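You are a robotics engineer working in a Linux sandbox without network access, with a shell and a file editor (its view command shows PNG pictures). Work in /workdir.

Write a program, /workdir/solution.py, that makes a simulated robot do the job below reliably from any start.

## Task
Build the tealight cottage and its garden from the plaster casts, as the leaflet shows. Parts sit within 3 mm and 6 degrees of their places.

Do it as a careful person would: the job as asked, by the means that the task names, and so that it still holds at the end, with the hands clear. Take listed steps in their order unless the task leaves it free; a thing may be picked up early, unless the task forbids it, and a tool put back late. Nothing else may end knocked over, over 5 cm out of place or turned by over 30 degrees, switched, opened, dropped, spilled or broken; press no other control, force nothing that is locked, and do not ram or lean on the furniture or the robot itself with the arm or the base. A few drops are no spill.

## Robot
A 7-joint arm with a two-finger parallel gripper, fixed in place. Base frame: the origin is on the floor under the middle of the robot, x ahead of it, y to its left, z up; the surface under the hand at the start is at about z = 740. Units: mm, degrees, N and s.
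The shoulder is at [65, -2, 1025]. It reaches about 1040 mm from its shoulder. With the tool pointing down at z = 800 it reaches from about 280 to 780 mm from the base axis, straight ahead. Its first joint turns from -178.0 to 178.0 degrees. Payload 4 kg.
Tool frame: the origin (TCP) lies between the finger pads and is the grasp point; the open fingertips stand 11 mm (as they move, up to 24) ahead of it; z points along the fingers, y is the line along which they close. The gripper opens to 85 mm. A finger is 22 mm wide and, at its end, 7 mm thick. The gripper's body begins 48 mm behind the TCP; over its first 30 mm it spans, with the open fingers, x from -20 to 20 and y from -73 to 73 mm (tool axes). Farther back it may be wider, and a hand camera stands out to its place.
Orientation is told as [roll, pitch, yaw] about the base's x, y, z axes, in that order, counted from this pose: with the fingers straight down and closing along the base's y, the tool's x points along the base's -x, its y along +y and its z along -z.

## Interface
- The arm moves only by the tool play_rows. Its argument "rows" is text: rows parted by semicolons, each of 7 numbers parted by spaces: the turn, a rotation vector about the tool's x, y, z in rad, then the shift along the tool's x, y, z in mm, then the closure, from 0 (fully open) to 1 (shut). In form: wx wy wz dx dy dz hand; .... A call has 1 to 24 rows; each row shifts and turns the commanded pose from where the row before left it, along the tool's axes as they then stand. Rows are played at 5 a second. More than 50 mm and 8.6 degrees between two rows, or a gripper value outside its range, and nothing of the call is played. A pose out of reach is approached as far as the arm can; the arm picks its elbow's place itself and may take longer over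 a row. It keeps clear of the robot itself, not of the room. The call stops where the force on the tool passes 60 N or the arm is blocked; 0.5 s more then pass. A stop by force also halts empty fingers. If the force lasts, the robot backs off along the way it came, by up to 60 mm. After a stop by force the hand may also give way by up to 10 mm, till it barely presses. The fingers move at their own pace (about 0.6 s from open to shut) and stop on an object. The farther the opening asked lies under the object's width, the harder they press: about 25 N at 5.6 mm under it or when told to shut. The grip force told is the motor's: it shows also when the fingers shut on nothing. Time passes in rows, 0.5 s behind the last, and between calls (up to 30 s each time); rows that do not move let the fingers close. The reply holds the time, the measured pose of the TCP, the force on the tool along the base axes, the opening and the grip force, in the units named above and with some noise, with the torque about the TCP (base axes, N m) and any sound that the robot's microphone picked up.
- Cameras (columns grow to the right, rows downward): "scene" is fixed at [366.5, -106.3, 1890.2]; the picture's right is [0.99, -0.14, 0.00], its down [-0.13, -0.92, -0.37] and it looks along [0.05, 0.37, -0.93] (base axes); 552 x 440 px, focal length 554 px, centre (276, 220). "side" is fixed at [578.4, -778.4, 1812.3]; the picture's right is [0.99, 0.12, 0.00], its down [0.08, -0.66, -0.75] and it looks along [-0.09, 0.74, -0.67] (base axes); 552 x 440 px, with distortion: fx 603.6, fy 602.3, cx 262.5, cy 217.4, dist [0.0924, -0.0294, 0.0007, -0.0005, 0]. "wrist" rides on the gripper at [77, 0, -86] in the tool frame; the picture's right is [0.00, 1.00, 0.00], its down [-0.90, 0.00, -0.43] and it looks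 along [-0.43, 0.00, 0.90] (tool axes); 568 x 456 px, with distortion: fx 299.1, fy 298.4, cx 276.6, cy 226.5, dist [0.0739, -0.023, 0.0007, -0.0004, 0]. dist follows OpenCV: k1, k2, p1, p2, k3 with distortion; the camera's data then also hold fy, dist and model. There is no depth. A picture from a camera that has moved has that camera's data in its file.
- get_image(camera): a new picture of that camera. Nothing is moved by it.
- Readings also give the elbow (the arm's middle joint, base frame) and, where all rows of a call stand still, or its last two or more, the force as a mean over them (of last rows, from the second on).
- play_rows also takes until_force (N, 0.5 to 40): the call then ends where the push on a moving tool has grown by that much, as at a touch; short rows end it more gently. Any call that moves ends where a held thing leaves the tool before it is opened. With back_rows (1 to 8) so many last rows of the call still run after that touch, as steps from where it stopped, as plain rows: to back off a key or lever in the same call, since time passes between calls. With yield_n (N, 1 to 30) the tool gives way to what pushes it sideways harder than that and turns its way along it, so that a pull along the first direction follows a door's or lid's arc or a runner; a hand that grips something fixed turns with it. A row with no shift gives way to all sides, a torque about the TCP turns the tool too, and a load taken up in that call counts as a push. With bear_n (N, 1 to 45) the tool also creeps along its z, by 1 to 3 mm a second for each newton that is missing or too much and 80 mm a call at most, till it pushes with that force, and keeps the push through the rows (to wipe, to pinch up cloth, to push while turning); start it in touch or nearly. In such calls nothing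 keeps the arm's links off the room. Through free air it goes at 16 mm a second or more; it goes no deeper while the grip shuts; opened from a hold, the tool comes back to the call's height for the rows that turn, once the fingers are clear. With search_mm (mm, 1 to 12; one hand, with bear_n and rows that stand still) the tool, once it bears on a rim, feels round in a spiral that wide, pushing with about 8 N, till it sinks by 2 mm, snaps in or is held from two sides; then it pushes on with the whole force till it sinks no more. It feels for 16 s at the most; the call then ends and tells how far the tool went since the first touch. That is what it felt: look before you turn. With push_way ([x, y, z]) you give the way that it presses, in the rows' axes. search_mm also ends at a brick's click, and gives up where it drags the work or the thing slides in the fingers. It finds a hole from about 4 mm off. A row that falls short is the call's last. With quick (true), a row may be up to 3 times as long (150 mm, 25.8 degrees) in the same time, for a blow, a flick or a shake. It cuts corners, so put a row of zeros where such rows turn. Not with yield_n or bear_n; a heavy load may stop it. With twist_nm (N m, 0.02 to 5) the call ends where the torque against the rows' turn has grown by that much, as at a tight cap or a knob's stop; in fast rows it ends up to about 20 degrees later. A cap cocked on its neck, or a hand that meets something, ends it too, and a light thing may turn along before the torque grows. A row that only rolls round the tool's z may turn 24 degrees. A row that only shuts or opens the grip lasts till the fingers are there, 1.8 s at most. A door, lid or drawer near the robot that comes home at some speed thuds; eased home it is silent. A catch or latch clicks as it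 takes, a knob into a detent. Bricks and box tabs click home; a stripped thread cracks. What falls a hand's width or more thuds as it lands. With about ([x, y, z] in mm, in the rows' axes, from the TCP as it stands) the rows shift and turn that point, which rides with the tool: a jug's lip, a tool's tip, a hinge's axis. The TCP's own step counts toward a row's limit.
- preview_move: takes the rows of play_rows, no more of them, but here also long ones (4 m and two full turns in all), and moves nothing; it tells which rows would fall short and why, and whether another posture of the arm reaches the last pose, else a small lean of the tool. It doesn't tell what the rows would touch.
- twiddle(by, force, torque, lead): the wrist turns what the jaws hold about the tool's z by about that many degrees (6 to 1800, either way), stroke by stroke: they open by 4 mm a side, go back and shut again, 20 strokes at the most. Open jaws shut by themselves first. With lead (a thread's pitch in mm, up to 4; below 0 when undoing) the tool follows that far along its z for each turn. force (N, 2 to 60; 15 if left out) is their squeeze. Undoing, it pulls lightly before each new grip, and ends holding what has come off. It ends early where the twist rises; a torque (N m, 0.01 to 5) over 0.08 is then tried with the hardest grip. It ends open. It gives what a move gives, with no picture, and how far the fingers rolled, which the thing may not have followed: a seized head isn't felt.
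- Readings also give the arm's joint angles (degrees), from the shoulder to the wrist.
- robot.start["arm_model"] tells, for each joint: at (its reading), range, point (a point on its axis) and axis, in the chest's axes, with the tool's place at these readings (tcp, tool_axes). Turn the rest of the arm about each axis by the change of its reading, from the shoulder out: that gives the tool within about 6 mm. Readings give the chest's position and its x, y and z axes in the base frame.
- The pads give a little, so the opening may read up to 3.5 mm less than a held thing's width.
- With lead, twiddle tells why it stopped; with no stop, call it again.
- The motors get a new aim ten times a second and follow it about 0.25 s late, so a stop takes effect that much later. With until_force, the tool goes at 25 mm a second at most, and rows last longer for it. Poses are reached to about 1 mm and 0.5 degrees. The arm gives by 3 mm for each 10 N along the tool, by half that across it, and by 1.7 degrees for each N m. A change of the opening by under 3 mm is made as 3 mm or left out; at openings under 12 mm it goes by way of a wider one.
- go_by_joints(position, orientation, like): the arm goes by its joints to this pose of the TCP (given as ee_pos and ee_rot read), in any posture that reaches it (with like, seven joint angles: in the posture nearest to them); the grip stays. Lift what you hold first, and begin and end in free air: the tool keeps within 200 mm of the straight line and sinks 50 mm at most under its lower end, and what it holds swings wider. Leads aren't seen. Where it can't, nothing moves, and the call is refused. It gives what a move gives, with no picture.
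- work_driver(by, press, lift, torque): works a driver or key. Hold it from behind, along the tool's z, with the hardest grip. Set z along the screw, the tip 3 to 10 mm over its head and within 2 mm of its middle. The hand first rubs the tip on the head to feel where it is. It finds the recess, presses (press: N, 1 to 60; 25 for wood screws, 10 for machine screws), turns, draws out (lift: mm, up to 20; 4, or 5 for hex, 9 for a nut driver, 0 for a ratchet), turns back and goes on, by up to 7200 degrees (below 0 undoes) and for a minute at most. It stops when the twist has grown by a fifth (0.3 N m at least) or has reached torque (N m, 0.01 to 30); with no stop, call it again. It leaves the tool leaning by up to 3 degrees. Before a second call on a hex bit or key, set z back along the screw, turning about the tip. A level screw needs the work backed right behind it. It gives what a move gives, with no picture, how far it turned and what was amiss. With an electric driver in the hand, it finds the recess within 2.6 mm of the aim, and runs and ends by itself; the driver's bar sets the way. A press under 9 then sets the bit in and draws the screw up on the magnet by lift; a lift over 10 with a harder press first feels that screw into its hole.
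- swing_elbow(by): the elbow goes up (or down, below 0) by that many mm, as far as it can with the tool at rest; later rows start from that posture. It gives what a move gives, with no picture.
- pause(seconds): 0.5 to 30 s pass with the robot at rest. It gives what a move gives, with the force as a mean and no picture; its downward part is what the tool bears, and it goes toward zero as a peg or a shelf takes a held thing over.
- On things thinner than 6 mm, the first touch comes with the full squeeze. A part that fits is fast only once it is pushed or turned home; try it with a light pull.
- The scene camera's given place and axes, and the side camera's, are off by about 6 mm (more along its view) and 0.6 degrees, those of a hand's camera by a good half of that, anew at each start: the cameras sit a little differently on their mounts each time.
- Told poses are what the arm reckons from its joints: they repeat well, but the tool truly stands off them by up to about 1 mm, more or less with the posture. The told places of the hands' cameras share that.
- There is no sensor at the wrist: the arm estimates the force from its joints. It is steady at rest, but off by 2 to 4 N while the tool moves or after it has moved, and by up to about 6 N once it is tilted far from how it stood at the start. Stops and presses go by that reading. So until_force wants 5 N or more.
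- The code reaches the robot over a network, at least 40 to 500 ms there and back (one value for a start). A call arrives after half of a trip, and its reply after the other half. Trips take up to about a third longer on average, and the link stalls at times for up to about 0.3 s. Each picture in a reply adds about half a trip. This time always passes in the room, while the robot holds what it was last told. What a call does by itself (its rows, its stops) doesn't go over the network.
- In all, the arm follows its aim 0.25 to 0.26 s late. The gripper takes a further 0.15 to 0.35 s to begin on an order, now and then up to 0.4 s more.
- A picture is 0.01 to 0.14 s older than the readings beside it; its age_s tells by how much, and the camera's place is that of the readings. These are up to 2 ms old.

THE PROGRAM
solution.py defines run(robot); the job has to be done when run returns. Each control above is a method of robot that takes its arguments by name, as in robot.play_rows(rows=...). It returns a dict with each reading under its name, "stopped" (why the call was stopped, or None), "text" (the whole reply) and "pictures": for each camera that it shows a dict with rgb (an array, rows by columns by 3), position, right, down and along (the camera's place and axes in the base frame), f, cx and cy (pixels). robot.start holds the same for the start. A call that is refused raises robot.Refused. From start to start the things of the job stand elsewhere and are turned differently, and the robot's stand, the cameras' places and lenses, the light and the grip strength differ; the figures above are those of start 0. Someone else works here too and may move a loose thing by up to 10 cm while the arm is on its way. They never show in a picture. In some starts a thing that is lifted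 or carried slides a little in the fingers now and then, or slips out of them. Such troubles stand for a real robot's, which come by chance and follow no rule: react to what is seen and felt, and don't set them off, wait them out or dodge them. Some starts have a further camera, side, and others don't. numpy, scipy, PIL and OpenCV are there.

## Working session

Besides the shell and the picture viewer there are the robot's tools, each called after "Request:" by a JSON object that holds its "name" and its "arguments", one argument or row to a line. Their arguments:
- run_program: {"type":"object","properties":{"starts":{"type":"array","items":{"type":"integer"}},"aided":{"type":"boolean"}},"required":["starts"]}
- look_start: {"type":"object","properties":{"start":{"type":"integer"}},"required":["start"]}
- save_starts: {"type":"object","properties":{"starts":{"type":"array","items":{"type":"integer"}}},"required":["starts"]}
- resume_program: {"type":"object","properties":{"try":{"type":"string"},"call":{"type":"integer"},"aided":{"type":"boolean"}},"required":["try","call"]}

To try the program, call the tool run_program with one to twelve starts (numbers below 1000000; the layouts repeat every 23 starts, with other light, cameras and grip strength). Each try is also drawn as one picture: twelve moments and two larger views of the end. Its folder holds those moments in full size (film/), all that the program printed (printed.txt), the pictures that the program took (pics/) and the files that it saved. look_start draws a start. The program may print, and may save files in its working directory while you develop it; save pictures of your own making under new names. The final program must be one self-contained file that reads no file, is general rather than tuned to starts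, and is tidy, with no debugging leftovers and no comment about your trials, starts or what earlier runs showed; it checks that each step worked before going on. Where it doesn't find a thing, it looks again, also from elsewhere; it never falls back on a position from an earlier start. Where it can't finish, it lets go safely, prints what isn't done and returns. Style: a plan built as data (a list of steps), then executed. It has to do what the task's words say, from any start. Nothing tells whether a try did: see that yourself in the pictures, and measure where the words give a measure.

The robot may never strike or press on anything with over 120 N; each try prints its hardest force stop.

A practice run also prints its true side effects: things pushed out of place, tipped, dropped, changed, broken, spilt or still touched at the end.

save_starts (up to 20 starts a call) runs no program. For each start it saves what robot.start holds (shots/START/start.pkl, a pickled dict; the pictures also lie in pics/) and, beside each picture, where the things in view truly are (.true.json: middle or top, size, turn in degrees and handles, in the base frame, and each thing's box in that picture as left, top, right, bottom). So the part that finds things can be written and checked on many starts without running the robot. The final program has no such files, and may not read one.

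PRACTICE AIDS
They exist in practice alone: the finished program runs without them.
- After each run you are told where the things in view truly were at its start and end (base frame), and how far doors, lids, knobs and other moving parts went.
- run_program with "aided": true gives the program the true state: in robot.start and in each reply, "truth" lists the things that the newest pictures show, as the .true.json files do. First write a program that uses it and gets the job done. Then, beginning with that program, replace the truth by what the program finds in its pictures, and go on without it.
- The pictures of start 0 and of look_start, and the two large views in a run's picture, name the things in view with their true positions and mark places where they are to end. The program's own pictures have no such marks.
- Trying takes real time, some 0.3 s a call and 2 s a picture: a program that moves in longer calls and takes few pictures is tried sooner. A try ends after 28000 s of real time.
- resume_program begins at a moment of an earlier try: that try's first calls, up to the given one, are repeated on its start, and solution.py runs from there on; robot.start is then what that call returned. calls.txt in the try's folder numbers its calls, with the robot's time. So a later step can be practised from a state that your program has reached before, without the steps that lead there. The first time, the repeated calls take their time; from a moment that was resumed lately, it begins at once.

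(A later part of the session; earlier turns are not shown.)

```bash
cd /workdir && n=$(grep -n "^class Builder" solution.py | cut -d: -f1); sed -n "$((n-90)),$((n+330))p" solution.py
```

```text
            continue
        radius = arm.polar(pushed.T)[1]
        cost = abs(radius - 520) / 100 + max(radius - 740, 0) / 15 + length / 80 - neighbours.gap(*pushed.body, enough=20) / 5
        for twist, height in itertools.product(range(0, 360, 90), (0, 8)):
            tip = thing.centre + aside * across + (height - 2 + 8 * sine) * UP
            over = shift(*tip) @ leaning @ turn(z=angle + twist) @ pose(rotation=TOOL_DOWN) @ shift(z=-fingertips(0))
            retreat = -80 * over[:3, 2]
            back = next(far for far in itertools.count(10, 3) if part.gap(hand, shift(*-far * way) @ over, retreat) > 3)
            start, end = shift(*-back * way) @ over, shift(*(length - back) * way) @ over
            meets = part.gap(hand, start, 10 * way) < LEAST_GAP
            if meets and all(room.gap(hand, start, sweep) > LEAST_GAP for sweep in (retreat, length * way)):
                options.append((cost + arm.strain([start, end]).max() + height / 20 + back / 30 - aside / 3, (start, end)))
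    cost, stroke = min(options, key=lambda option: option[0], default=(np.inf, None))
    return stroke if np.isfinite(cost) else None


def clear_way(path, bodies, room, margin):
    """Whether bodies that ride on the tool keep a margin all along a path."""
    return all(room.gap(shape, a @ T, b[:3, 3] - a[:3, 3], margin) >= margin
               for a, b in zip(path, path[1:] + path[-1:]) for shape, T in bodies)


def doorway(arm, T, bodies, room):
    """Where the way from a pose turns upward: at that pose, or back along the tool if something overhangs it."""
    def merit(door):
        way = (door - T)[:3, 3]
        gap = min(room.gap(shape, a @ ridden, sweep) for shape, ridden in bodies for a, sweep in ((T, way), (door, 200 * UP)))
        return max(gap, LEAST_GAP) - np.linalg.norm(way) / 40

    return max([T] + [arm.within_reach(T @ shift(z=-back)) for back in (20, 40, 60)], key=merit)


def route(arm, goal, bodies, room, pace):
    """The lowest way from the tool's pose to a goal: out, up, round the robot, down and in.

    A long way also stays above any loose thing, which may have been moved since it was seen.
    """
    start, end = (doorway(arm, T, bodies, room) for T in (arm.pose, goal))
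    if np.linalg.norm((end - start)[:2, 3]) > 60:
        room = Room(room.things + [Thing(None, shift(z=LOOSE_HEIGHT - TRAVEL_GAP / 2), TABLE_TOP.shape)])
    for level in min(start[2, 3], end[2, 3]) + np.r_[0:120:20, 120:400:35]:
        a, b = (arm.within_reach(shift(z=level - T[2, 3]) @ T) if level > T[2, 3] else T for T in (start, end))
        arc = [arm.within_reach(T) for T in arm.arc(a, b, arm.roll, pace)]
        if clear_way([a] + arc, bodies, room, TRAVEL_GAP):
            up = line(arm.pose, start, 15) + line(start, a, 30 * pace)
            return up + arc + line(arc[-1], end, 30 * pace) + line(end, goal, 15)
    raise Trouble("there is no clear way")


# ---------------------------------------------------------------- building

SURVEY_HEIGHT = 1050.0
SURVEY_RINGS = [[(350, 30), (640, 20)], [(420, 23), (700, 17)], [(380, 26), (540, 22), (680, 19)]]
FARTHEST = 940.0
ATTEMPTS = 14
GATE = 1.5
TOUCH = 6.0
EASY_MOVE, HARDEST_MOVE, REGRASP_COST = 3.3, 9.3, 1.2


class Held(Thing):
    """A part in the hand. Its pose is in the tool's frame; `was` is the part as it stood before."""

    def __init__(self, was, grasp, T, taken_at):
        super().__init__(was.kind, T)
        self.was, self.grasp, self.first, self.taken_at = was, grasp, T, taken_at

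    @property
    def steady(self):
        """Whether it has neither slid far nor swung between the pads."""
        contact = shift(*self.grasp.contact)
        moved = offset(contact, self.T @ inv(self.first) @ contact)
        return np.linalg.norm(moved[:3]) < 9 and abs(moved[4]) < 2.7


class Unsteady(Trouble):
    """The part is still in the hand, but has to be grasped anew."""


class Cramped(Trouble):
    """The hand has no room to grasp a part."""


class Lost(Trouble):
    """A thing is not where it was last seen."""

    def __init__(self, thing):
        super().__init__(f"the {thing.kind.name} is not where it was", thing)


class Builder:
    """Keeps track of what stands where, and carries out the steps of the plan."""

    def __init__(self, robot):
        self.robot, self.arm = robot, Arm(robot)
        self.outline = table_outline(View(robot.start["pictures"]["scene"]))
        self.rings = itertools.cycle(SURVEY_RINGS)
        self.calibrated = False
        self.base = self.rack = self.table = None
        self.loose, self.clutter, self.mishaps = [], [], []
        self.built = {}
        self.held = None

    # What stands where. Built parts are kept in the base's frame and the held part in the tool's.

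    def standing(self):
        return {step.name: Thing(step.kind, self.base.T @ T) for step, T in self.built.items()}

    def things(self, without=None):
        fixed = [thing for thing in (self.base, self.rack) if thing]
        return [t for t in fixed + list(self.standing().values()) + self.loose + self.clutter if t is not without]

    def room(self, without=None):
        return Room([TABLE_TOP] + self.things(without))

    def bodies(self, views, without=None):
        """What may hide edges in these pictures."""
        carried = [(self.held.shape, views[-1].tool @ self.held.T)] if self.held and without is not self.held else []
        return carried + [t.body for t in self.things(without) if t.kind and not (without and np.allclose(t.T, without.T))]

    def undone(self):
        return [step for step in PLAN if step not in self.built]

    def missing(self):
        """The kinds of the parts that are still needed but have not been found."""
        return list((Counter(step.kind for step in self.undone()) - Counter(thing.kind for thing in self.loose)).elements())

    def riders(self):
        return [(hand_shape(int(self.arm.opening)), np.eye(4))] + ([self.held.body] if self.held else [])

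    # Getting about and looking

    def travel(self, goal):
        if self.arm.twisted:
            self.rise()
        self.arm.move(route(self.arm, goal, self.riders(), self.room(), 0.6 if self.held else 1.0), rest=2)
        self.arm.raise_elbow()

    def rise(self):
        arm = self.arm
        arm.raise_elbow()
        stopped = arm.play(line(arm.pose, arm.within_reach(shift(z=SURVEY_HEIGHT - arm.pose[2, 3]) @ arm.pose)), rest=1)
        if stopped or arm.twisted:
            arm.unwind()

    def look_at(self, point, distance, earlier=()):
        """Takes a picture of a point, from a direction unlike those of the earlier pictures."""
        arm, room, options = self.arm, self.room(), []
        azimuth, now = heading(point - arm.shoulder), arm.polar(arm.pose, arm.roll)[5]
        for side, tilt, twist in itertools.product((0, -20, 20), range(-60, 11, 10), range(-135, 136, 45)):
            T = arm.from_polar([azimuth, 0, 0, side, tilt, twist])
            sight = (T @ CAMERA_MOUNT)[:3, :3] @ unit([0, -0.1, 1])
            T = shift(*(point - distance * sight - (T @ CAMERA_MOUNT)[:3, 3])) @ T
            slant = np.degrees(np.arccos(-sight[2]))
            alike = sum(np.exp(-(np.linalg.norm(sight - unit(point - view.eye)) / 0.45) ** 2) for view in earlier)
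            options.append((arm.strain(T) + ((slant - 20) / 18) ** 2 + 3 * alike + abs(side) / 60 + abs(twist - now) / 250, T))
        options = [T for cost, T in sorted(options, key=lambda option: option[0]) if np.isfinite(cost)]
        for height, T in itertools.product((60, 150), options):
            if not room.hides(T, [point + height * UP]) and clear_way([T], self.riders(), room, TRAVEL_GAP):
                self.travel(T)
                return arm.look()
        if distance < 350:
            return self.look_at(point, distance + 50, earlier)
        raise Trouble("there is no place to look from")

    def look_round(self, point, distance, count):
        views = []
        for _ in range(count):
            views.append(self.look_at(point, distance, views))
        return views

    def sweep(self):
        """Pictures from above the whole table, taken along rings round the robot; other rings each time."""
        arm, views = self.arm, []
        self.rise()
        arm.jaws(WIDEST)
        for radius, step in next(self.rings):
            stops = [arm.from_polar([azimuth, radius, SURVEY_HEIGHT, 0, -25.5, 0]) for azimuth in range(96, -97, -step)]
            stops = [T for T in stops if cv2.pointPolygonTest(self.outline, (T @ CAMERA_MOUNT)[:2, 3].tolist(), True) > -90]
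            if stops and np.linalg.norm((stops[-1] - arm.pose)[:3, 3]) < np.linalg.norm((stops[0] - arm.pose)[:3, 3]):
                stops.reverse()
            for T in stops:
                for _ in range(2):
                    if arm.twisted:
                        arm.unwind()
                    if not arm.play(arm.arc(arm.pose, T, arm.roll), rest=2):
                        break
                arm.raise_elbow()
                views.append(arm.look())
        return views

    def survey(self):
        """Lists all that stands on the table, and looks again while something is missing."""
        for _ in range(3):
            try:
                views = self.sweep()
                self.table = table_tint(views)
                self.place_base(views)
                self.take_stock(views)
                return
            except Trouble as trouble:
                print(f"Looking again: {trouble}.")
        if not self.calibrated:
            raise Trouble("the base was not found")

    def place_base(self, views):
        """Finds the base. The first time, it also calibrates the hand camera on it."""
        if self.calibrated and self.base_shows([most_central(views, self.base.centre)]):
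            return
        chart = Chart(views, self.table)
        found = chart.find([BASE])
        if not found:
            raise Trouble("the base was not found")
        guesses = [found[0].T, found[0].T @ BASE.twins[0]]
        self.base = Thing(BASE, max(guesses, key=lambda T: T[:3, 0] @ (self.base or found[0]).T[:3, 0]))
        self.rack, self.loose, self.clutter = None, [], chart.leaflet(self.arm.shoulder) + chart.clutter()
        if self.calibrated:
            return self.pin_down(self.base, self.look_round(self.base.centre, 300, 3))
        azimuth, radius = self.arm.polar(self.base.T)[:2]
        near = []
        for twist in (-135, -45, 45, 135):
            self.travel(self.arm.from_polar([azimuth, min(radius, 640), TABLE + 130, 0, 0, twist]))
            near.append(self.arm.look())
        near.append(self.look_at(self.base.centre, 230, near))
        support, T, correction = calibrate(views, near, self.base.T)
        if support < 0.75:
            raise Lost(self.base)
        self.base.T, self.arm.correction, self.calibrated = T, correction, True
        for view in views:
            view.T = view.told @ correction

    def take_stock(self, views):
        """Finds the rack, the parts that are still needed, and the clutter. Walls always take a close look."""
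        chart = Chart(views, self.table)
        for thing in [self.base, *self.standing().values()]:
            chart.explain(thing)
        leaflet = chart.leaflet(self.arm.shoulder)
        self.rack, self.loose = next(iter(chart.find([RACK])), None), []
        self.clutter = leaflet + chart.clutter()
        if self.rack and set(self.missing()) & set(RACKED):
            close = self.look_round(self.rack.centre + 20 * UP, 270, 3)
            self.rack.T = locate(RACK, self.rack.T, close, [5, 5, 0, 0, 0, 4], reaches=(10, 6, 4, 2, 2)).T
            self.enlist(racked_parts(self.rack, close, self.missing()), chart)
        self.loose += chart.find([kind for kind in self.missing() if not kind.shutters], self.credible)
        self.clutter = leaflet + chart.clutter()
        if self.missing():
            self.find_strays(chart, leaflet)
            self.clutter = leaflet + chart.clutter()
        if self.missing():
            raise Trouble("no " + ", ".join(kind.name for kind in self.missing()) + " in sight")

    def enlist(self, things, chart):
        """Notes loose parts. If there is a window wall too many, the one seen first is the door wall with its door hidden."""
        for thing in things:
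            self.loose.append(thing)
            chart.explain(thing)
        walls = [thing for thing in self.loose if thing.kind is WINDOW_WALL]
        if len(walls) > sum(step.kind is WINDOW_WALL for step in self.undone()):
            walls[0].kind = DOOR_WALL

    def credible(self, thing):
        """Whether a part that seems to stand somewhere is within reach, and has not misled before."""
        return self.arm.polar(thing.T)[1] < FARTHEST and all(np.linalg.norm(thing.centre - place) > 8 for place in self.mishaps)

    def find_strays(self, chart, leaflet):
        """Looks closely for missing parts, which may have fallen in any pose: in the place that is next to be
        filled, where things went wrong, and wherever the table is covered by something of their colour."""
        def apart(a, b):
            return np.linalg.norm((a - b)[:2])

        step, searched = self.undone()[0], []
        seat = Thing(step.kind, self.base.T @ step.place)
        if step.kind in self.missing() and self.sits(step, self.look_round(seat.centre, 230, 3), 0.6):
            self.built[step] = step.place
        patches = [place for place in chart.patches_like(self.missing()) if apart(place, self.arm.shoulder) < FARTHEST]
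        patches.sort(key=lambda place: apart(place, (self.mishaps or [seat.centre])[-1]))
        for place in self.mishaps[-1:] + patches[:4] + self.mishaps[-2:-5:-1]:
            if self.missing() and all(apart(place, other) > 50 for other in searched):
                searched.append(place)
                with contextlib.suppress(Trouble):
                    self.search(place, chart, leaflet)

    def search(self, place, chart, leaflet):
        views = self.look_round(np.r_[place[:2], TABLE + 20], 230, 4)
        for kind in self.missing():
            thing = find_fallen(kind, place, views, leaflet + [t for t in self.things() if t.kind], self.table, self.outline)
            if thing:
                self.enlist([thing], chart)

    def pin_down(self, thing, views):
        """Refines a loose part's pose. Returns whether that pose clearly beats those that look like it."""
        kind, others = thing.kind, self.bodies(views, thing)
        corners, sigmas = kind.shape.corners, [5, 5, *thing.leeway, 8]
        bottom = apply(thing.T, corners)[:, 2].min()
        guesses = [shift(z=bottom - apply(T, corners)[:, 2].min()) @ T for T in lookalikes(kind, thing.T)]
        step = np.degrees(3.5 / np.linalg.norm((apply(thing.T, corners) - thing.centre)[:, :2], axis=1).max())
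        yaws = [0] if len(views) > 1 or kind.turns is ROUND and lean(thing.T) < 1 else step * np.arange(-2, 3)
        for reaches in ((7, 4, 2.5, 2), (14, 10, 7, 4, 2.5, 2)):
            fits = [surest(locate(kind, about(thing.centre, yaw * UP) @ T, views, sigmas, others, reaches) for yaw in yaws)
                    for T in guesses]
            best = surest(fits)
            other = locate(kind, lengthwise(kind, best.T, views, others, 2 * reaches[0]), views, sigmas, others, (3, 2, 2))
            best = other if other.support > best.support + 0.08 else best
            if best.support > 0.6:
                thing.T = best.T
                return lead(fits) > 8 and best.support > 0.68
        raise Lost(thing)

    def examine(self, thing, views):
        """Pins a part down, with further pictures from elsewhere while it is unclear."""
        while len(views) < 4:
            with contextlib.suppress(Lost):
                if self.pin_down(thing, views):
                    return
            views.append(self.look_at(thing.centre, 200, views))
        self.pin_down(thing, views)

    # Choosing what to do

    def source(self, thing, room):
        poses = [thing.T @ turn(z=angle) for angle in thing.kind.turns]
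        return Station(self.arm, room, poses, 40 * UP, 45, (2, 4, 7, 10, 14, 18),
                       STILL if thing.kind in RACKED else thing.shape.centre, thing)

    def target(self, step, room):
        place = self.base.T @ step.place
        poses = [place @ turn(z=angle) for angle in step.kind.turns]
        return Station(self.arm, room, poses, (step.depth + 15) * place[:3, :3] @ step.way, 25, (1.5, 3, 4.5, 6, 8))

    def free_spot(self, thing, room):
        """A bare spot on the table within easy reach, as near to a thing as may be."""
        azimuth, options = self.arm.polar(thing.T)[0], []
        for turned, radius in itertools.product(range(-90, 91, 4), range(380, 641, 20)):
            spot = self.arm.from_polar([azimuth + turned, radius, TABLE, 0, 0, 0])[:3, 3]
            free = min([cv2.pointPolygonTest(self.outline, spot[:2].tolist(), True)]
                       + [-cv2.pointPolygonTest(foot, spot[:2].tolist(), True) for foot in room.feet])
            short = max(thing.shape.radius + 55 - free, 0)
            options.append((short / 10 + np.linalg.norm(spot - thing.centre) / 250 + abs(radius - 520) / 150, tuple(spot)))
        return shift(*min(options)[1])

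    def free_slots(self, kind):
        """The poses in which a part of this kind could stand in the rack."""
        slots = [self.rack.T @ slot for slot in SLOTS] if self.rack and kind in RACKED else []
        return [T @ turn(z=angle) for T in slots for angle in kind.turns
                if all(np.linalg.norm((thing.centre - T[:3, 3])[:2]) > 25 for thing in self.loose)]

    def next_move(self, thing, step):
        """A move straight to the part's place if its step is due, or else one to a spot where it can be grasped better.

        A fallen part that can't be stood upright in one move is first brought into another of its rests.
        """
        kind, room = thing.kind, self.room(thing)
        source, target = self.source(thing, room), self.target(step, room)
        direct = best_move(kind, source, target, HARDEST_MOVE) if step is self.undone()[0] else None
        best = (direct.cost if direct else 2 * HARDEST_MOVE, direct, True)
        if best[0] < EASY_MOVE:
            return best
        spot, stops = self.free_spot(thing, room), []
        for rest in (*kind.rests, kind.shape.lying(thing.T)):
            for yaw in range(0, 360, 360 if kind.turns is ROUND and lean(rest) < 1 else 45):
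                bench = self.source(Thing(kind, spot @ turn(z=yaw) @ rest), room)
                onward = best_move(kind, bench, target, min(best[0] - REGRASP_COST, HARDEST_MOVE))
                first = onward and best_move(kind, source, bench, min(best[0] - REGRASP_COST - onward.cost, HARDEST_MOVE))
                stops += list(bench.poses) if onward else []
                if first:
                    best = (first.cost + onward.cost + REGRASP_COST, first, False)
            if best[1] or not stops:
                break
            target = Station(self.arm, room, stops, 40 * UP, 45)
        return best

    def tumble(self, thing):
        """A move that turns a fallen part as far toward upright as the hand can, for it to topple from there."""
        kind, room = thing.kind, self.room(thing)
        source, spot = self.source(thing, room), self.free_spot(thing, room)
        for angle, height in itertools.product(range(20, int(lean(thing.T)) - 30, 12), (0, 4, 8)):
            poses = [spot @ flat(0, 0, height, yaw) @ kind.shape.grounded(turn(*angle * axis))
                     for yaw in range(0, 360, 45) for axis in np.vstack([np.eye(3)[:2], -np.eye(3)[:2]])]
            poses = [T for T in poses if kind.shape.overhang(T) > 2 + height / 2]
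            move = poses and best_move(kind, source, Station(self.arm, room, poses, 40 * UP, 45), HARDEST_MOVE)
            if move:
                return move.cost, move, False
        return np.inf, None, False

    # Taking and setting

    def hover(self, thing, tool, farthest=120):
        """The tool drawn back from a grasp till it is above the part."""
        rise = thing.top + 12 - apply(tool, hand_shape(40).corners)[:, 2].min()
        return self.arm.within_reach(tool @ shift(z=-np.clip(rise / -tool[2, 2], 35, farthest)))

    def take(self, thing, choose):
        """Looks closely at a part, grasps and lifts it. Returns the move that was chosen for it, and whether it is final."""
        arm, views = self.arm, []
        for _ in range(6):
            _, move, final = choose(thing)
            if not move:
                raise Cramped("no grasp suits it", thing)
            above = self.hover(thing, move.source @ move.grasp.tool)
            if views and np.linalg.norm(offset(arm.pose, above)) < 14:
                break
            if abs(arm.opening - move.grasp.opening) > 3:
                arm.jaws(move.grasp.opening)
            self.travel(above)
            views.append(arm.look())
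            self.examine(thing, views)
        else:
            raise Lost(thing)
        grasp, tool = move.grasp, move.source @ move.grasp.tool
        thing.T = likest(thing.kind, thing.T, move.source)
        if abs(arm.opening - grasp.opening) > 3:
            arm.jaws(grasp.opening)
        arm.move(line(arm.pose, self.hover(thing, tool)), rest=0)
        close = self.hover(thing, tool, APPROACH)
        arm.move(line(arm.pose, close, 5) + line(close, tool, 5), until_force=TOUCH + 3)
        if np.linalg.norm(offset(tool, arm.pose)[:3]) > 0.8:
            arm.move([arm.nearest(tool, [grasp.contact], [1], tool[:3, 2])])
        views.append(arm.look())
        support, T, _ = locate(thing.kind, thing.T, views[-1:], [1, 1, *thing.leeway, 1], self.bodies(views, thing), (4, 2.5, 2))
        if support < 0.4:
            raise Lost(thing)
```

Request:
{"name": "run_program", "arguments": {
  "starts": [86,87,88,89,90,91,92,93,94,95,96,97]
}}

```text
start 86: the program ran to its end; ended at 1188 s after 649 calls; force stops 0; side effects: none; picture: runs/059_start86/film.png
truly, at the start (base frame, mm): garden base middle [452.0, 225.0, 748.0], turned -133.0 degrees; battery tealight middle [669.0, 271.0, 757.0], turned -16.0 degrees; corner post middle [286.0, 450.0, 776.0], turned -14.0 degrees; corner post middle [519.0, 355.0, 776.0], turned -107.0 degrees; corner post middle [600.0, 305.0, 776.0], turned -88.0 degrees; corner post middle [504.0, 482.0, 776.0], turned -29.0 degrees; picket fence middle [282.0, 289.0, 764.0], turned -43.0 degrees; picket fence middle [309.0, 318.0, 764.0], turned -43.0 degrees; side wall middle [336.0, 348.0, 776.0], turned -43.0 degrees; side wall middle [363.0, 377.0, 776.0], turned -43.0 degrees; door wall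 middle [391.0, 406.0, 776.0], turned -43.0 degrees; window wall middle [418.0, 435.0, 776.0], turned -43.0 degrees; cottage gable middle [233.0, 259.0, 770.0], turned 44.0 degrees; roof slab middle [563.0, 21.0, 754.0], turned 105.0 degrees; chimney pot middle [776.0, 3.0, 752.0], turned 89.0 degrees; potted fir middle [653.0, -88.0, 769.0], turned -14.0 degrees
truly, at the end (base frame, mm): garden base middle [452.0, 225.0, 748.0], turned -133.0 degrees; battery tealight middle [468.0, 209.0, 767.0], turned -13.0 degrees; corner post middle [412.0, 197.0, 783.0], turned -43.0 degrees; corner post middle [478.0, 267.0, 783.0], turned -134.0 degrees; corner post middle [525.0, 222.0, 783.0], turned 138.0 degrees; corner post middle [459.0, 152.0, 783.0], turned 47.0 degrees; picket fence middle [373.0, 239.0, 764.0], turned 47.0 degrees; picket fence middle [433.0, 303.0, 764.0], turned 47.0 degrees; side wall middle [435.0, 174.0, 784.0], turned 136.0 degrees; side wall middle [501.0, 244.0, 784.0], turned 136.0 degrees; door wall middle [445.0, 231.0, 784.0], turned -133.0 degrees; window wall middle [492.0, 187.0, 784.0], turned -133.0 degrees; cottage gable middle [436.0, 175.0, 842.0], turned 47.0 degrees; roof slab middle [445.0, 233.0, 842.0], turned -133.0 degrees; chimney pot middle [436.0, 175.0, 873.0], turned 91.0 degrees; potted fir middle [375.0, 191.0, 777.0], turned -13.0 degrees
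The cottage and its garden are built.

start 87: the program ran to its end; ended at 1334 s after 730 calls; force stops 0; side effects: none; picture: runs/059_start87/film.png
truly, at the start (base frame, mm): garden base middle [451.0, 343.0, 748.0], turned -41.0 degrees; battery tealight middle [291.0, 271.0, 757.0], turned -89.0 degrees; corner post middle [351.0, 235.0, 776.0], turned 32.0 degrees; corner post middle [185.0, 565.0, 776.0], turned -1.0 degrees; corner post middle [439.0, 555.0, 776.0], turned -142.0 degrees; corner post middle [138.0, 489.0, 776.0], turned 113.0 degrees; picket fence middle [226.0, 403.0, 764.0], turned -50.0 degrees; picket fence middle [257.0, 429.0, 764.0], turned -50.0 degrees; side wall middle [288.0, 454.0, 776.0], turned -50.0 degrees; side wall middle [319.0, 480.0, 776.0], turned -50.0 degrees; door wall middle [350.0, 505.0, 776.0], turned -50.0 degrees; window wall middle [381.0, 531.0, 776.0], turned -50.0 degrees; cottage gable middle [51.0, 511.0, 770.0], turned 51.0 degrees; roof slab middle [401.0, 145.0, 754.0], turned -14.0 degrees; chimney pot middle [792.0, 78.0, 752.0], turned 7.0 degrees; potted fir middle [770.0, 25.0, 769.0], turned -152.0 degrees
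truly, at the end (base frame, mm): garden base middle [451.0, 343.0, 748.0], turned -41.0 degrees; battery tealight middle [467.0, 360.0, 767.0], turned -86.0 degrees; corner post middle [452.0, 416.0, 783.0], turned -131.0 degrees; corner post middle [481.0, 304.0, 783.0], turned 49.0 degrees; corner post middle [409.0, 368.0, 783.0], turned -42.0 degrees; corner post middle [524.0, 352.0, 783.0], turned 138.0 degrees; picket fence middle [440.0, 263.0, 764.0], turned 139.0 degrees; picket fence middle [374.0, 322.0, 764.0], turned -41.0 degrees; side wall middle [503.0, 329.0, 784.0], turned -132.0 degrees; side wall middle [430.0, 392.0, 784.0], turned -132.0 degrees; door wall middle [445.0, 336.0, 784.0], turned -41.0 degrees; window wall middle [488.0, 384.0, 784.0], turned -41.0 degrees; cottage gable middle [431.0, 392.0, 842.0], turned 139.0 degrees; roof slab middle [445.0, 335.0, 842.0], turned -41.0 degrees; chimney pot middle [502.0, 329.0, 873.0], turned 10.0 degrees; potted fir middle [489.0, 266.0, 777.0], turned 31.0 degrees
The cottage and its garden are built.

start 88: the program ran to its end; ended at 1268 s after 732 calls; force stops 0; side effects: none; picture: runs/059_start88/film.png
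truly, at the start (base frame, mm): garden base middle [353.0, 249.0, 748.0], turned 130.0 degrees; battery tealight middle [706.0, -16.0, 757.0], turned -82.0 degrees; corner post middle [220.0, 555.0, 776.0], turned 167.0 degrees; corner post middle [135.0, 540.0, 776.0], turned 145.0 degrees; corner post middle [51.0, 468.0, 776.0], turned -20.0 degrees; corner post middle [185.0, 695.0, 776.0], turned -150.0 degrees; picket fence middle [204.0, 359.0, 764.0], turned -38.0 degrees; picket fence middle [229.0, 390.0, 764.0], turned -38.0 degrees; side wall middle [253.0, 422.0, 776.0], turned -38.0 degrees; side wall middle [278.0, 453.0, 776.0], turned -38.0 degrees; door wall middle [303.0, 485.0, 776.0], turned -38.0 degrees; window wall middle [327.0, 517.0, 776.0], turned -38.0 degrees; cottage gable middle [451.0, 536.0, 770.0], turned -140.0 degrees; roof slab middle [546.0, 338.0, 754.0], turned -89.0 degrees; chimney pot middle [769.0, 52.0, 752.0], turned -99.0 degrees; potted fir middle [656.0, 127.0, 769.0], turned -127.0 degrees
truly, at the end (base frame, mm): garden base middle [353.0, 249.0, 748.0], turned 130.0 degrees; battery tealight middle [337.0, 234.0, 767.0], turned -11.0 degrees; corner post middle [329.0, 292.0, 783.0], turned -140.0 degrees; corner post middle [343.0, 177.0, 783.0], turned 41.0 degrees; corner post middle [391.0, 218.0, 783.0], turned 131.0 degrees; corner post middle [280.0, 250.0, 783.0], turned -50.0 degrees; picket fence middle [376.0, 327.0, 764.0], turned -50.0 degrees; picket fence middle [433.0, 258.0, 764.0], turned -50.0 degrees; side wall middle [367.0, 198.0, 784.0], turned -140.0 degrees; side wall middle [305.0, 271.0, 784.0], turned 40.0 degrees; door wall middle [360.0, 255.0, 784.0], turned -50.0 degrees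; window wall middle [312.0, 213.0, 784.0], turned -49.0 degrees; cottage gable middle [368.0, 198.0, 842.0], turned 131.0 degrees; roof slab middle [311.0, 212.0, 842.0], turned -49.0 degrees; chimney pot middle [304.0, 271.0, 873.0], turned -103.0 degrees; potted fir middle [429.0, 211.0, 777.0], turned 139.0 degrees
The cottage and its garden are built.

start 89: the program ran to its end; ended at 1543 s after 993 calls; force stops 0; side effects: none; picture: runs/059_start89/film.png
truly, at the start (base frame, mm): garden base middle [594.0, 180.0, 748.0], turned -89.0 degrees; battery tealight middle [694.0, -245.0, 757.0], turned 27.0 degrees; corner post middle [464.0, 524.0, 776.0], turned -157.0 degrees; corner post middle [521.0, 645.0, 776.0], turned 123.0 degrees; corner post middle [394.0, 184.0, 776.0], turned 150.0 degrees; corner post middle [454.0, 454.0, 776.0], turned 97.0 degrees; picket fence middle [390.0, 362.0, 764.0], turned -92.0 degrees; picket fence middle [430.0, 361.0, 764.0], turned -92.0 degrees; side wall middle [470.0, 359.0, 776.0], turned -92.0 degrees; side wall middle [510.0, 357.0, 776.0], turned -92.0 degrees; door wall middle [550.0, 356.0, 776.0], turned -92.0 degrees; window wall middle [590.0, 354.0, 776.0], turned -92.0 degrees; cottage gable middle [689.0, 404.0, 770.0], turned 72.0 degrees; roof slab middle [611.0, -14.0, 754.0], turned 128.0 degrees; chimney pot middle [617.0, -190.0, 752.0], turned -88.0 degrees; potted fir middle [428.0, -291.0, 769.0], turned -127.0 degrees
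truly, at the end (base frame, mm): garden base middle [594.0, 180.0, 748.0], turned -89.0 degrees; battery tealight middle [617.0, 181.0, 767.0], turned 28.0 degrees; corner post middle [586.0, 132.0, 783.0], turned 1.0 degrees; corner post middle [649.0, 229.0, 783.0], turned -179.0 degrees; corner post middle [650.0, 132.0, 783.0], turned 90.0 degrees; corner post middle [585.0, 228.0, 783.0], turned -89.0 degrees; picket fence middle [528.0, 135.0, 764.0], turned -90.0 degrees; picket fence middle [527.0, 223.0, 764.0], turned 91.0 degrees; side wall middle [618.0, 133.0, 784.0], turned -180.0 degrees; side wall middle [617.0, 228.0, 784.0], turned 1.0 degrees; door wall middle [586.0, 180.0, 784.0], turned -89.0 degrees; window wall middle [650.0, 180.0, 784.0], turned -89.0 degrees; cottage gable middle [618.0, 132.0, 842.0], turned 90.0 degrees; roof slab middle [651.0, 181.0, 842.0], turned 90.0 degrees; chimney pot middle [617.0, 228.0, 873.0], turned -87.0 degrees; potted fir middle [563.0, 102.0, 777.0], turned 53.0 degrees
ridge: the ridge is not where it was.
The cottage and its garden are built.

start 90: the program ran to its end; ended at 1303 s after 691 calls; force stops 0; side effects: none; picture: runs/059_start90/film.png
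truly, at the start (base frame, mm): garden base middle [455.0, 351.0, 748.0], turned -78.0 degrees; battery tealight middle [667.0, 41.0, 757.0], turned -148.0 degrees; corner post middle [251.0, 303.0, 776.0], turned 109.0 degrees; corner post middle [52.0, 508.0, 776.0], turned -154.0 degrees; corner post middle [136.0, 653.0, 776.0], turned 148.0 degrees; corner post middle [259.0, 729.0, 776.0], turned -173.0 degrees; picket fence middle [172.0, 376.0, 764.0], turned -41.0 degrees; picket fence middle [199.0, 406.0, 764.0], turned -41.0 degrees; side wall middle [225.0, 436.0, 776.0], turned -41.0 degrees; side wall middle [252.0, 466.0, 776.0], turned -41.0 degrees; door wall middle [278.0, 496.0, 776.0], turned -41.0 degrees; window wall middle [305.0, 526.0, 776.0], turned -41.0 degrees; cottage gable middle [106.0, 530.0, 770.0], turned -116.0 degrees; roof slab middle [690.0, 164.0, 754.0], turned -50.0 degrees; chimney pot middle [444.0, 83.0, 752.0], turned -160.0 degrees; potted fir middle [566.0, 24.0, 769.0], turned 134.0 degrees
truly, at the end (base frame, mm): garden base middle [455.0, 351.0, 748.0], turned -78.0 degrees; battery tealight middle [477.0, 355.0, 767.0], turned -147.0 degrees; corner post middle [519.0, 316.0, 783.0], turned 102.0 degrees; corner post middle [456.0, 302.0, 783.0], turned 12.0 degrees; corner post middle [436.0, 396.0, 783.0], turned -79.0 degrees; corner post middle [499.0, 409.0, 783.0], turned -168.0 degrees; picket fence middle [399.0, 294.0, 764.0], turned 102.0 degrees; picket fence middle [380.0, 381.0, 764.0], turned 102.0 degrees; side wall middle [488.0, 309.0, 784.0], turned -168.0 degrees; side wall middle [468.0, 403.0, 784.0], turned 12.0 degrees; door wall middle [447.0, 349.0, 784.0], turned -78.0 degrees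; window wall middle [509.0, 362.0, 784.0], turned 102.0 degrees; cottage gable middle [468.0, 403.0, 842.0], turned 102.0 degrees; roof slab middle [445.0, 349.0, 842.0], turned -78.0 degrees; chimney pot middle [488.0, 309.0, 873.0], turned -161.0 degrees; potted fir middle [407.0, 421.0, 777.0], turned -34.0 degrees
The cottage and its garden are built.

start 91: the program ran to its end; ended at 1974 s after 1012 calls; force stops 0; side effects: none; picture: runs/059_start91/film.png
truly, at the start (base frame, mm): garden base middle [441.0, 295.0, 748.0], turned -70.0 degrees; battery tealight middle [599.0, 168.0, 757.0], turned 50.0 degrees; corner post middle [487.0, 544.0, 776.0], turned -12.0 degrees; corner post middle [150.0, 698.0, 776.0], turned -22.0 degrees; corner post middle [466.0, 501.0, 776.0], turned -65.0 degrees; corner post middle [166.0, 535.0, 776.0], turned 173.0 degrees; picket fence middle [184.0, 346.0, 764.0], turned -40.0 degrees; picket fence middle [210.0, 376.0, 764.0], turned -40.0 degrees; side wall middle [236.0, 407.0, 776.0], turned -40.0 degrees; side wall middle [262.0, 437.0, 776.0], turned -40.0 degrees; door wall middle [288.0, 468.0, 776.0], turned -40.0 degrees; window wall middle [314.0, 498.0, 776.0], turned -40.0 degrees; cottage gable middle [68.0, 509.0, 770.0], turned 131.0 degrees; roof slab middle [710.0, -68.0, 754.0], turned -139.0 degrees; chimney pot middle [865.0, 94.0, 752.0], turned 148.0 degrees; potted fir middle [637.0, -27.0, 769.0], turned 102.0 degrees
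truly, at the end (base frame, mm): garden base middle [441.0, 295.0, 748.0], turned -70.0 degrees; battery tealight middle [464.0, 303.0, 767.0], turned 56.0 degrees; corner post middle [510.0, 269.0, 783.0], turned 110.0 degrees; corner post middle [477.0, 359.0, 783.0], turned -160.0 degrees; corner post middle [449.0, 247.0, 783.0], turned 19.0 degrees; corner post middle [416.0, 338.0, 783.0], turned -70.0 degrees; picket fence middle [394.0, 231.0, 764.0], turned 110.0 degrees; picket fence middle [364.0, 314.0, 764.0], turned 110.0 degrees; side wall middle [480.0, 258.0, 784.0], turned 20.0 degrees; side wall middle [446.0, 348.0, 784.0], turned 20.0 degrees; door wall middle [433.0, 293.0, 784.0], turned -70.0 degrees; window wall middle [493.0, 314.0, 784.0], turned -70.0 degrees; cottage gable middle [447.0, 349.0, 842.0], turned 110.0 degrees; roof slab middle [495.0, 315.0, 842.0], turned 110.0 degrees; chimney pot middle [479.0, 258.0, 873.0], turned 137.0 degrees; potted fir middle [383.0, 358.0, 777.0], turned 122.0 degrees
front slab: the base is not where it was.
front slab: the base is not where it was.
front slab: the base is not where it was.
front slab: the base is not where it was.
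front slab: the base is not where it was.
The cottage and its garden are built.

start 92: the program ran to its end; ended at 1415 s after 805 calls; force stops 0; side effects: none; picture: runs/059_start92/film.png
truly, at the start (base frame, mm): garden base middle [398.0, 271.0, 748.0], turned -106.0 degrees; battery tealight middle [620.0, 233.0, 757.0], turned -88.0 degrees; corner post middle [326.0, 112.0, 776.0], turned -40.0 degrees; corner post middle [250.0, 188.0, 776.0], turned 152.0 degrees; corner post middle [526.0, 398.0, 776.0], turned -84.0 degrees; corner post middle [74.0, 480.0, 776.0], turned 148.0 degrees; picket fence middle [180.0, 322.0, 764.0], turned -45.0 degrees; picket fence middle [209.0, 350.0, 764.0], turned -45.0 degrees; side wall middle [237.0, 378.0, 776.0], turned -45.0 degrees; side wall middle [265.0, 407.0, 776.0], turned -45.0 degrees; door wall middle [293.0, 435.0, 776.0], turned -45.0 degrees; window wall middle [322.0, 463.0, 776.0], turned -45.0 degrees; cottage gable middle [-9.0, 564.0, 770.0], turned -60.0 degrees; roof slab middle [801.0, 61.0, 754.0], turned -47.0 degrees; chimney pot middle [569.0, 205.0, 752.0], turned -111.0 degrees; potted fir middle [576.0, 1.0, 769.0], turned -29.0 degrees
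truly, at the end (base frame, mm): garden base middle [398.0, 271.0, 748.0], turned -106.0 degrees; battery tealight middle [420.0, 264.0, 767.0], turned -88.0 degrees; corner post middle [437.0, 209.0, 783.0], turned 75.0 degrees; corner post middle [464.0, 302.0, 783.0], turned 164.0 degrees; corner post middle [402.0, 319.0, 783.0], turned -106.0 degrees; corner post middle [375.0, 227.0, 783.0], turned -16.0 degrees; picket fence middle [321.0, 247.0, 764.0], turned 74.0 degrees; picket fence middle [345.0, 332.0, 764.0], turned 74.0 degrees; side wall middle [406.0, 218.0, 784.0], turned 164.0 degrees; side wall middle [433.0, 311.0, 784.0], turned 164.0 degrees; door wall middle [389.0, 273.0, 784.0], turned 74.0 degrees; window wall middle [451.0, 255.0, 784.0], turned 74.0 degrees; cottage gable middle [406.0, 218.0, 842.0], turned -106.0 degrees; roof slab middle [387.0, 274.0, 842.0], turned -106.0 degrees; chimney pot middle [406.0, 218.0, 873.0], turned -112.0 degrees; potted fir middle [344.0, 205.0, 777.0], turned 89.0 degrees
The cottage and its garden are built.

start 93: the program ran to its end; ended at 1305 s after 646 calls; force stops 0; side effects: none; picture: runs/059_start93/film.png
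truly, at the start (base frame, mm): garden base middle [417.0, 394.0, 748.0], turned -124.0 degrees; battery tealight middle [297.0, 272.0, 757.0], turned 37.0 degrees; corner post middle [24.0, 613.0, 776.0], turned 125.0 degrees; corner post middle [361.0, 574.0, 776.0], turned -137.0 degrees; corner post middle [279.0, 322.0, 776.0], turned 62.0 degrees; corner post middle [122.0, 636.0, 776.0], turned 146.0 degrees; picket fence middle [180.0, 392.0, 764.0], turned -45.0 degrees; picket fence middle [209.0, 421.0, 764.0], turned -45.0 degrees; side wall middle [237.0, 449.0, 776.0], turned -45.0 degrees; side wall middle [265.0, 477.0, 776.0], turned -45.0 degrees; door wall middle [293.0, 506.0, 776.0], turned -45.0 degrees; window wall middle [322.0, 534.0, 776.0], turned -45.0 degrees; cottage gable middle [116.0, 529.0, 770.0], turned 85.0 degrees; roof slab middle [458.0, 134.0, 754.0], turned 137.0 degrees; chimney pot middle [629.0, 159.0, 752.0], turned 159.0 degrees; potted fir middle [672.0, 33.0, 769.0], turned 102.0 degrees
truly, at the end (base frame, mm): garden base middle [417.0, 394.0, 748.0], turned -124.0 degrees; battery tealight middle [436.0, 382.0, 767.0], turned 35.0 degrees; corner post middle [489.0, 404.0, 783.0], turned 146.0 degrees; corner post middle [436.0, 323.0, 783.0], turned 56.0 degrees; corner post middle [382.0, 359.0, 783.0], turned -34.0 degrees; corner post middle [435.0, 439.0, 783.0], turned -123.0 degrees; picket fence middle [336.0, 395.0, 764.0], turned 57.0 degrees; picket fence middle [385.0, 467.0, 764.0], turned 56.0 degrees; side wall middle [409.0, 341.0, 784.0], turned -34.0 degrees; side wall middle [462.0, 422.0, 784.0], turned -34.0 degrees; door wall middle [409.0, 399.0, 784.0], turned -123.0 degrees; window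 wall middle [462.0, 363.0, 784.0], turned -123.0 degrees; cottage gable middle [462.0, 421.0, 842.0], turned 56.0 degrees; roof slab middle [407.0, 400.0, 842.0], turned -123.0 degrees; chimney pot middle [462.0, 421.0, 873.0], turned 171.0 degrees; potted fir middle [346.0, 348.0, 777.0], turned 98.0 degrees
The cottage and its garden are built.

start 94: the program ran to its end; ended at 1222 s after 597 calls; force stops 0; side effects: none; picture: runs/059_start94/film.png
truly, at the start (base frame, mm): garden base middle [481.0, -57.0, 748.0], turned -93.0 degrees; battery tealight middle [708.0, -441.0, 757.0], turned -3.0 degrees; corner post middle [619.0, 311.0, 776.0], turned -164.0 degrees; corner post middle [375.0, 259.0, 776.0], turned 58.0 degrees; corner post middle [372.0, 451.0, 776.0], turned -170.0 degrees; corner post middle [647.0, -3.0, 776.0], turned 59.0 degrees; picket fence middle [394.0, 159.0, 764.0], turned -95.0 degrees; picket fence middle [434.0, 155.0, 764.0], turned -95.0 degrees; side wall middle [474.0, 151.0, 776.0], turned -95.0 degrees; side wall middle [514.0, 148.0, 776.0], turned -95.0 degrees; door wall middle [554.0, 144.0, 776.0], turned -95.0 degrees; window wall middle [594.0, 140.0, 776.0], turned -95.0 degrees; cottage gable middle [485.0, 308.0, 770.0], turned 167.0 degrees; roof slab middle [399.0, -376.0, 754.0], turned -129.0 degrees; chimney pot middle [607.0, -170.0, 752.0], turned 168.0 degrees; potted fir middle [729.0, -293.0, 769.0], turned -111.0 degrees
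truly, at the end (base frame, mm): garden base middle [481.0, -56.0, 748.0], turned -93.0 degrees; battery tealight middle [504.0, -57.0, 767.0], turned 130.0 degrees; corner post middle [538.0, -12.0, 783.0], turned 177.0 degrees; corner post middle [474.0, -8.0, 783.0], turned -93.0 degrees; corner post middle [469.0, -104.0, 783.0], turned -3.0 degrees; corner post middle [533.0, -107.0, 783.0], turned 87.0 degrees; picket fence middle [411.0, -97.0, 764.0], turned 87.0 degrees; picket fence middle [416.0, -8.0, 764.0], turned -93.0 degrees; side wall middle [501.0, -105.0, 784.0], turned -3.0 degrees; side wall middle [506.0, -10.0, 784.0], turned 177.0 degrees; door wall middle [472.0, -56.0, 784.0], turned -93.0 degrees; window wall middle [535.0, -59.0, 784.0], turned -93.0 degrees; cottage gable middle [507.0, -10.0, 842.0], turned 87.0 degrees; roof slab middle [470.0, -56.0, 842.0], turned -93.0 degrees; chimney pot middle [506.0, -10.0, 873.0], turned 164.0 degrees; potted fir middle [443.0, -133.0, 777.0], turned -53.0 degrees
The cottage and its garden are built.

start 95: the program ran to its end; ended at 1352 s after 677 calls; force stops 0; side effects: none; picture: runs/059_start95/film.png
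truly, at the start (base frame, mm): garden base middle [476.0, 466.0, 748.0], turned -44.0 degrees; battery tealight middle [857.0, 176.0, 757.0], turned 168.0 degrees; corner post middle [74.0, 611.0, 776.0], turned -146.0 degrees; corner post middle [344.0, 281.0, 776.0], turned 151.0 degrees; corner post middle [257.0, 378.0, 776.0], turned -31.0 degrees; corner post middle [214.0, 703.0, 776.0], turned 115.0 degrees; picket fence middle [182.0, 455.0, 764.0], turned -48.0 degrees; picket fence middle [212.0, 481.0, 764.0], turned -48.0 degrees; side wall middle [242.0, 508.0, 776.0], turned -48.0 degrees; side wall middle [272.0, 535.0, 776.0], turned -48.0 degrees; door wall middle [302.0, 561.0, 776.0], turned -48.0 degrees; window wall middle [332.0, 588.0, 776.0], turned -48.0 degrees; cottage gable middle [324.0, 743.0, 770.0], turned 87.0 degrees; roof slab middle [639.0, 271.0, 754.0], turned 163.0 degrees; chimney pot middle [444.0, 235.0, 752.0], turned -47.0 degrees; potted fir middle [375.0, 383.0, 769.0], turned 21.0 degrees
truly, at the end (base frame, mm): garden base middle [476.0, 466.0, 748.0], turned -44.0 degrees; battery tealight middle [491.0, 483.0, 767.0], turned 170.0 degrees; corner post middle [505.0, 426.0, 783.0], turned 47.0 degrees; corner post middle [435.0, 492.0, 783.0], turned -44.0 degrees; corner post middle [549.0, 473.0, 783.0], turned 136.0 degrees; corner post middle [479.0, 538.0, 783.0], turned -134.0 degrees; picket fence middle [461.0, 387.0, 764.0], turned -44.0 degrees; picket fence middle [398.0, 448.0, 764.0], turned -44.0 degrees; side wall middle [527.0, 450.0, 784.0], turned 47.0 degrees; side wall middle [457.0, 515.0, 784.0], turned 47.0 degrees; door wall middle [470.0, 459.0, 784.0], turned -44.0 degrees; window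 wall middle [514.0, 505.0, 784.0], turned -44.0 degrees; cottage gable middle [527.0, 449.0, 842.0], turned 136.0 degrees; roof slab middle [469.0, 458.0, 842.0], turned -43.0 degrees; chimney pot middle [526.0, 449.0, 873.0], turned -45.0 degrees; potted fir middle [396.0, 496.0, 777.0], turned 112.0 degrees
The cottage and its garden are built.

start 96: the program ran to its end; ended at 1183 s after 666 calls; force stops 0; side effects: none; picture: runs/059_start96/film.png
truly, at the start (base frame, mm): garden base middle [465.0, 303.0, 748.0], turned -52.0 degrees; battery tealight middle [806.0, 150.0, 757.0], turned -179.0 degrees; corner post middle [244.0, 695.0, 776.0], turned -8.0 degrees; corner post middle [187.0, 514.0, 776.0], turned -107.0 degrees; corner post middle [368.0, 215.0, 776.0], turned -104.0 degrees; corner post middle [479.0, 517.0, 776.0], turned 118.0 degrees; picket fence middle [231.0, 370.0, 764.0], turned -47.0 degrees; picket fence middle [260.0, 397.0, 764.0], turned -47.0 degrees; side wall middle [290.0, 425.0, 776.0], turned -47.0 degrees; side wall middle [319.0, 452.0, 776.0], turned -47.0 degrees; door wall middle [348.0, 479.0, 776.0], turned -47.0 degrees; window wall middle [378.0, 506.0, 776.0], turned -47.0 degrees; cottage gable middle [258.0, 596.0, 770.0], turned 143.0 degrees; roof slab middle [499.0, 56.0, 754.0], turned 144.0 degrees; chimney pot middle [665.0, -63.0, 752.0], turned 149.0 degrees; potted fir middle [661.0, 251.0, 769.0], turned -31.0 degrees
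truly, at the end (base frame, mm): garden base middle [465.0, 303.0, 748.0], turned -52.0 degrees; battery tealight middle [484.0, 317.0, 767.0], turned 116.0 degrees; corner post middle [479.0, 374.0, 783.0], turned -142.0 degrees; corner post middle [428.0, 335.0, 783.0], turned -52.0 degrees; corner post middle [539.0, 299.0, 783.0], turned 128.0 degrees; corner post middle [488.0, 259.0, 783.0], turned 39.0 degrees; picket fence middle [440.0, 226.0, 764.0], turned 129.0 degrees; picket fence middle [385.0, 296.0, 764.0], turned -51.0 degrees; side wall middle [513.0, 279.0, 784.0], turned -141.0 degrees; side wall middle [453.0, 354.0, 784.0], turned 39.0 degrees; door wall middle [458.0, 297.0, 784.0], turned -52.0 degrees; window wall middle [509.0, 336.0, 784.0], turned -51.0 degrees; cottage gable middle [454.0, 354.0, 842.0], turned 129.0 degrees; roof slab middle [457.0, 296.0, 842.0], turned -52.0 degrees; chimney pot middle [454.0, 355.0, 873.0], turned 143.0 degrees; potted fir middle [488.0, 221.0, 777.0], turned -82.0 degrees
The cottage and its garden are built.

start 97: the program ran to its end; ended at 1283 s after 698 calls; force stops 0; side effects: none; picture: runs/059_start97/film.png
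truly, at the start (base frame, mm): garden base middle [544.0, 471.0, 748.0], turned -36.0 degrees; battery tealight middle [758.0, 384.0, 757.0], turned 90.0 degrees; corner post middle [93.0, 611.0, 776.0], turned -170.0 degrees; corner post middle [297.0, 367.0, 776.0], turned 122.0 degrees; corner post middle [214.0, 571.0, 776.0], turned 39.0 degrees; corner post middle [116.0, 518.0, 776.0], turned -162.0 degrees; picket fence middle [272.0, 455.0, 764.0], turned -36.0 degrees; picket fence middle [295.0, 487.0, 764.0], turned -36.0 degrees; side wall middle [319.0, 520.0, 776.0], turned -36.0 degrees; side wall middle [343.0, 552.0, 776.0], turned -36.0 degrees; door wall middle [366.0, 584.0, 776.0], turned -36.0 degrees; window wall middle [390.0, 617.0, 776.0], turned -36.0 degrees; cottage gable middle [189.0, 659.0, 770.0], turned -34.0 degrees; roof slab middle [592.0, 166.0, 754.0], turned 61.0 degrees; chimney pot middle [676.0, 21.0, 752.0], turned 71.0 degrees; potted fir middle [904.0, 287.0, 769.0], turned -36.0 degrees
truly, at the end (base frame, mm): garden base middle [544.0, 471.0, 748.0], turned -36.0 degrees; battery tealight middle [558.0, 490.0, 767.0], turned 84.0 degrees; corner post middle [538.0, 544.0, 783.0], turned -127.0 degrees; corner post middle [578.0, 435.0, 783.0], turned 54.0 degrees; corner post middle [500.0, 492.0, 783.0], turned -36.0 degrees; corner post middle [616.0, 487.0, 783.0], turned 144.0 degrees; picket fence middle [540.0, 391.0, 764.0], turned -36.0 degrees; picket fence middle [469.0, 444.0, 764.0], turned -36.0 degrees; side wall middle [519.0, 518.0, 784.0], turned 54.0 degrees; side wall middle [596.0, 461.0, 784.0], turned -126.0 degrees; door wall middle [539.0, 464.0, 784.0], turned -36.0 degrees; window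 wall middle [576.0, 516.0, 784.0], turned 144.0 degrees; cottage gable middle [519.0, 518.0, 842.0], turned -36.0 degrees; roof slab middle [576.0, 518.0, 842.0], turned 144.0 degrees; chimney pot middle [519.0, 518.0, 873.0], turned 68.0 degrees; potted fir middle [588.0, 398.0, 777.0], turned -88.0 degrees
window wall: it has shifted in the fingers.
The cottage and its garden are built.
```

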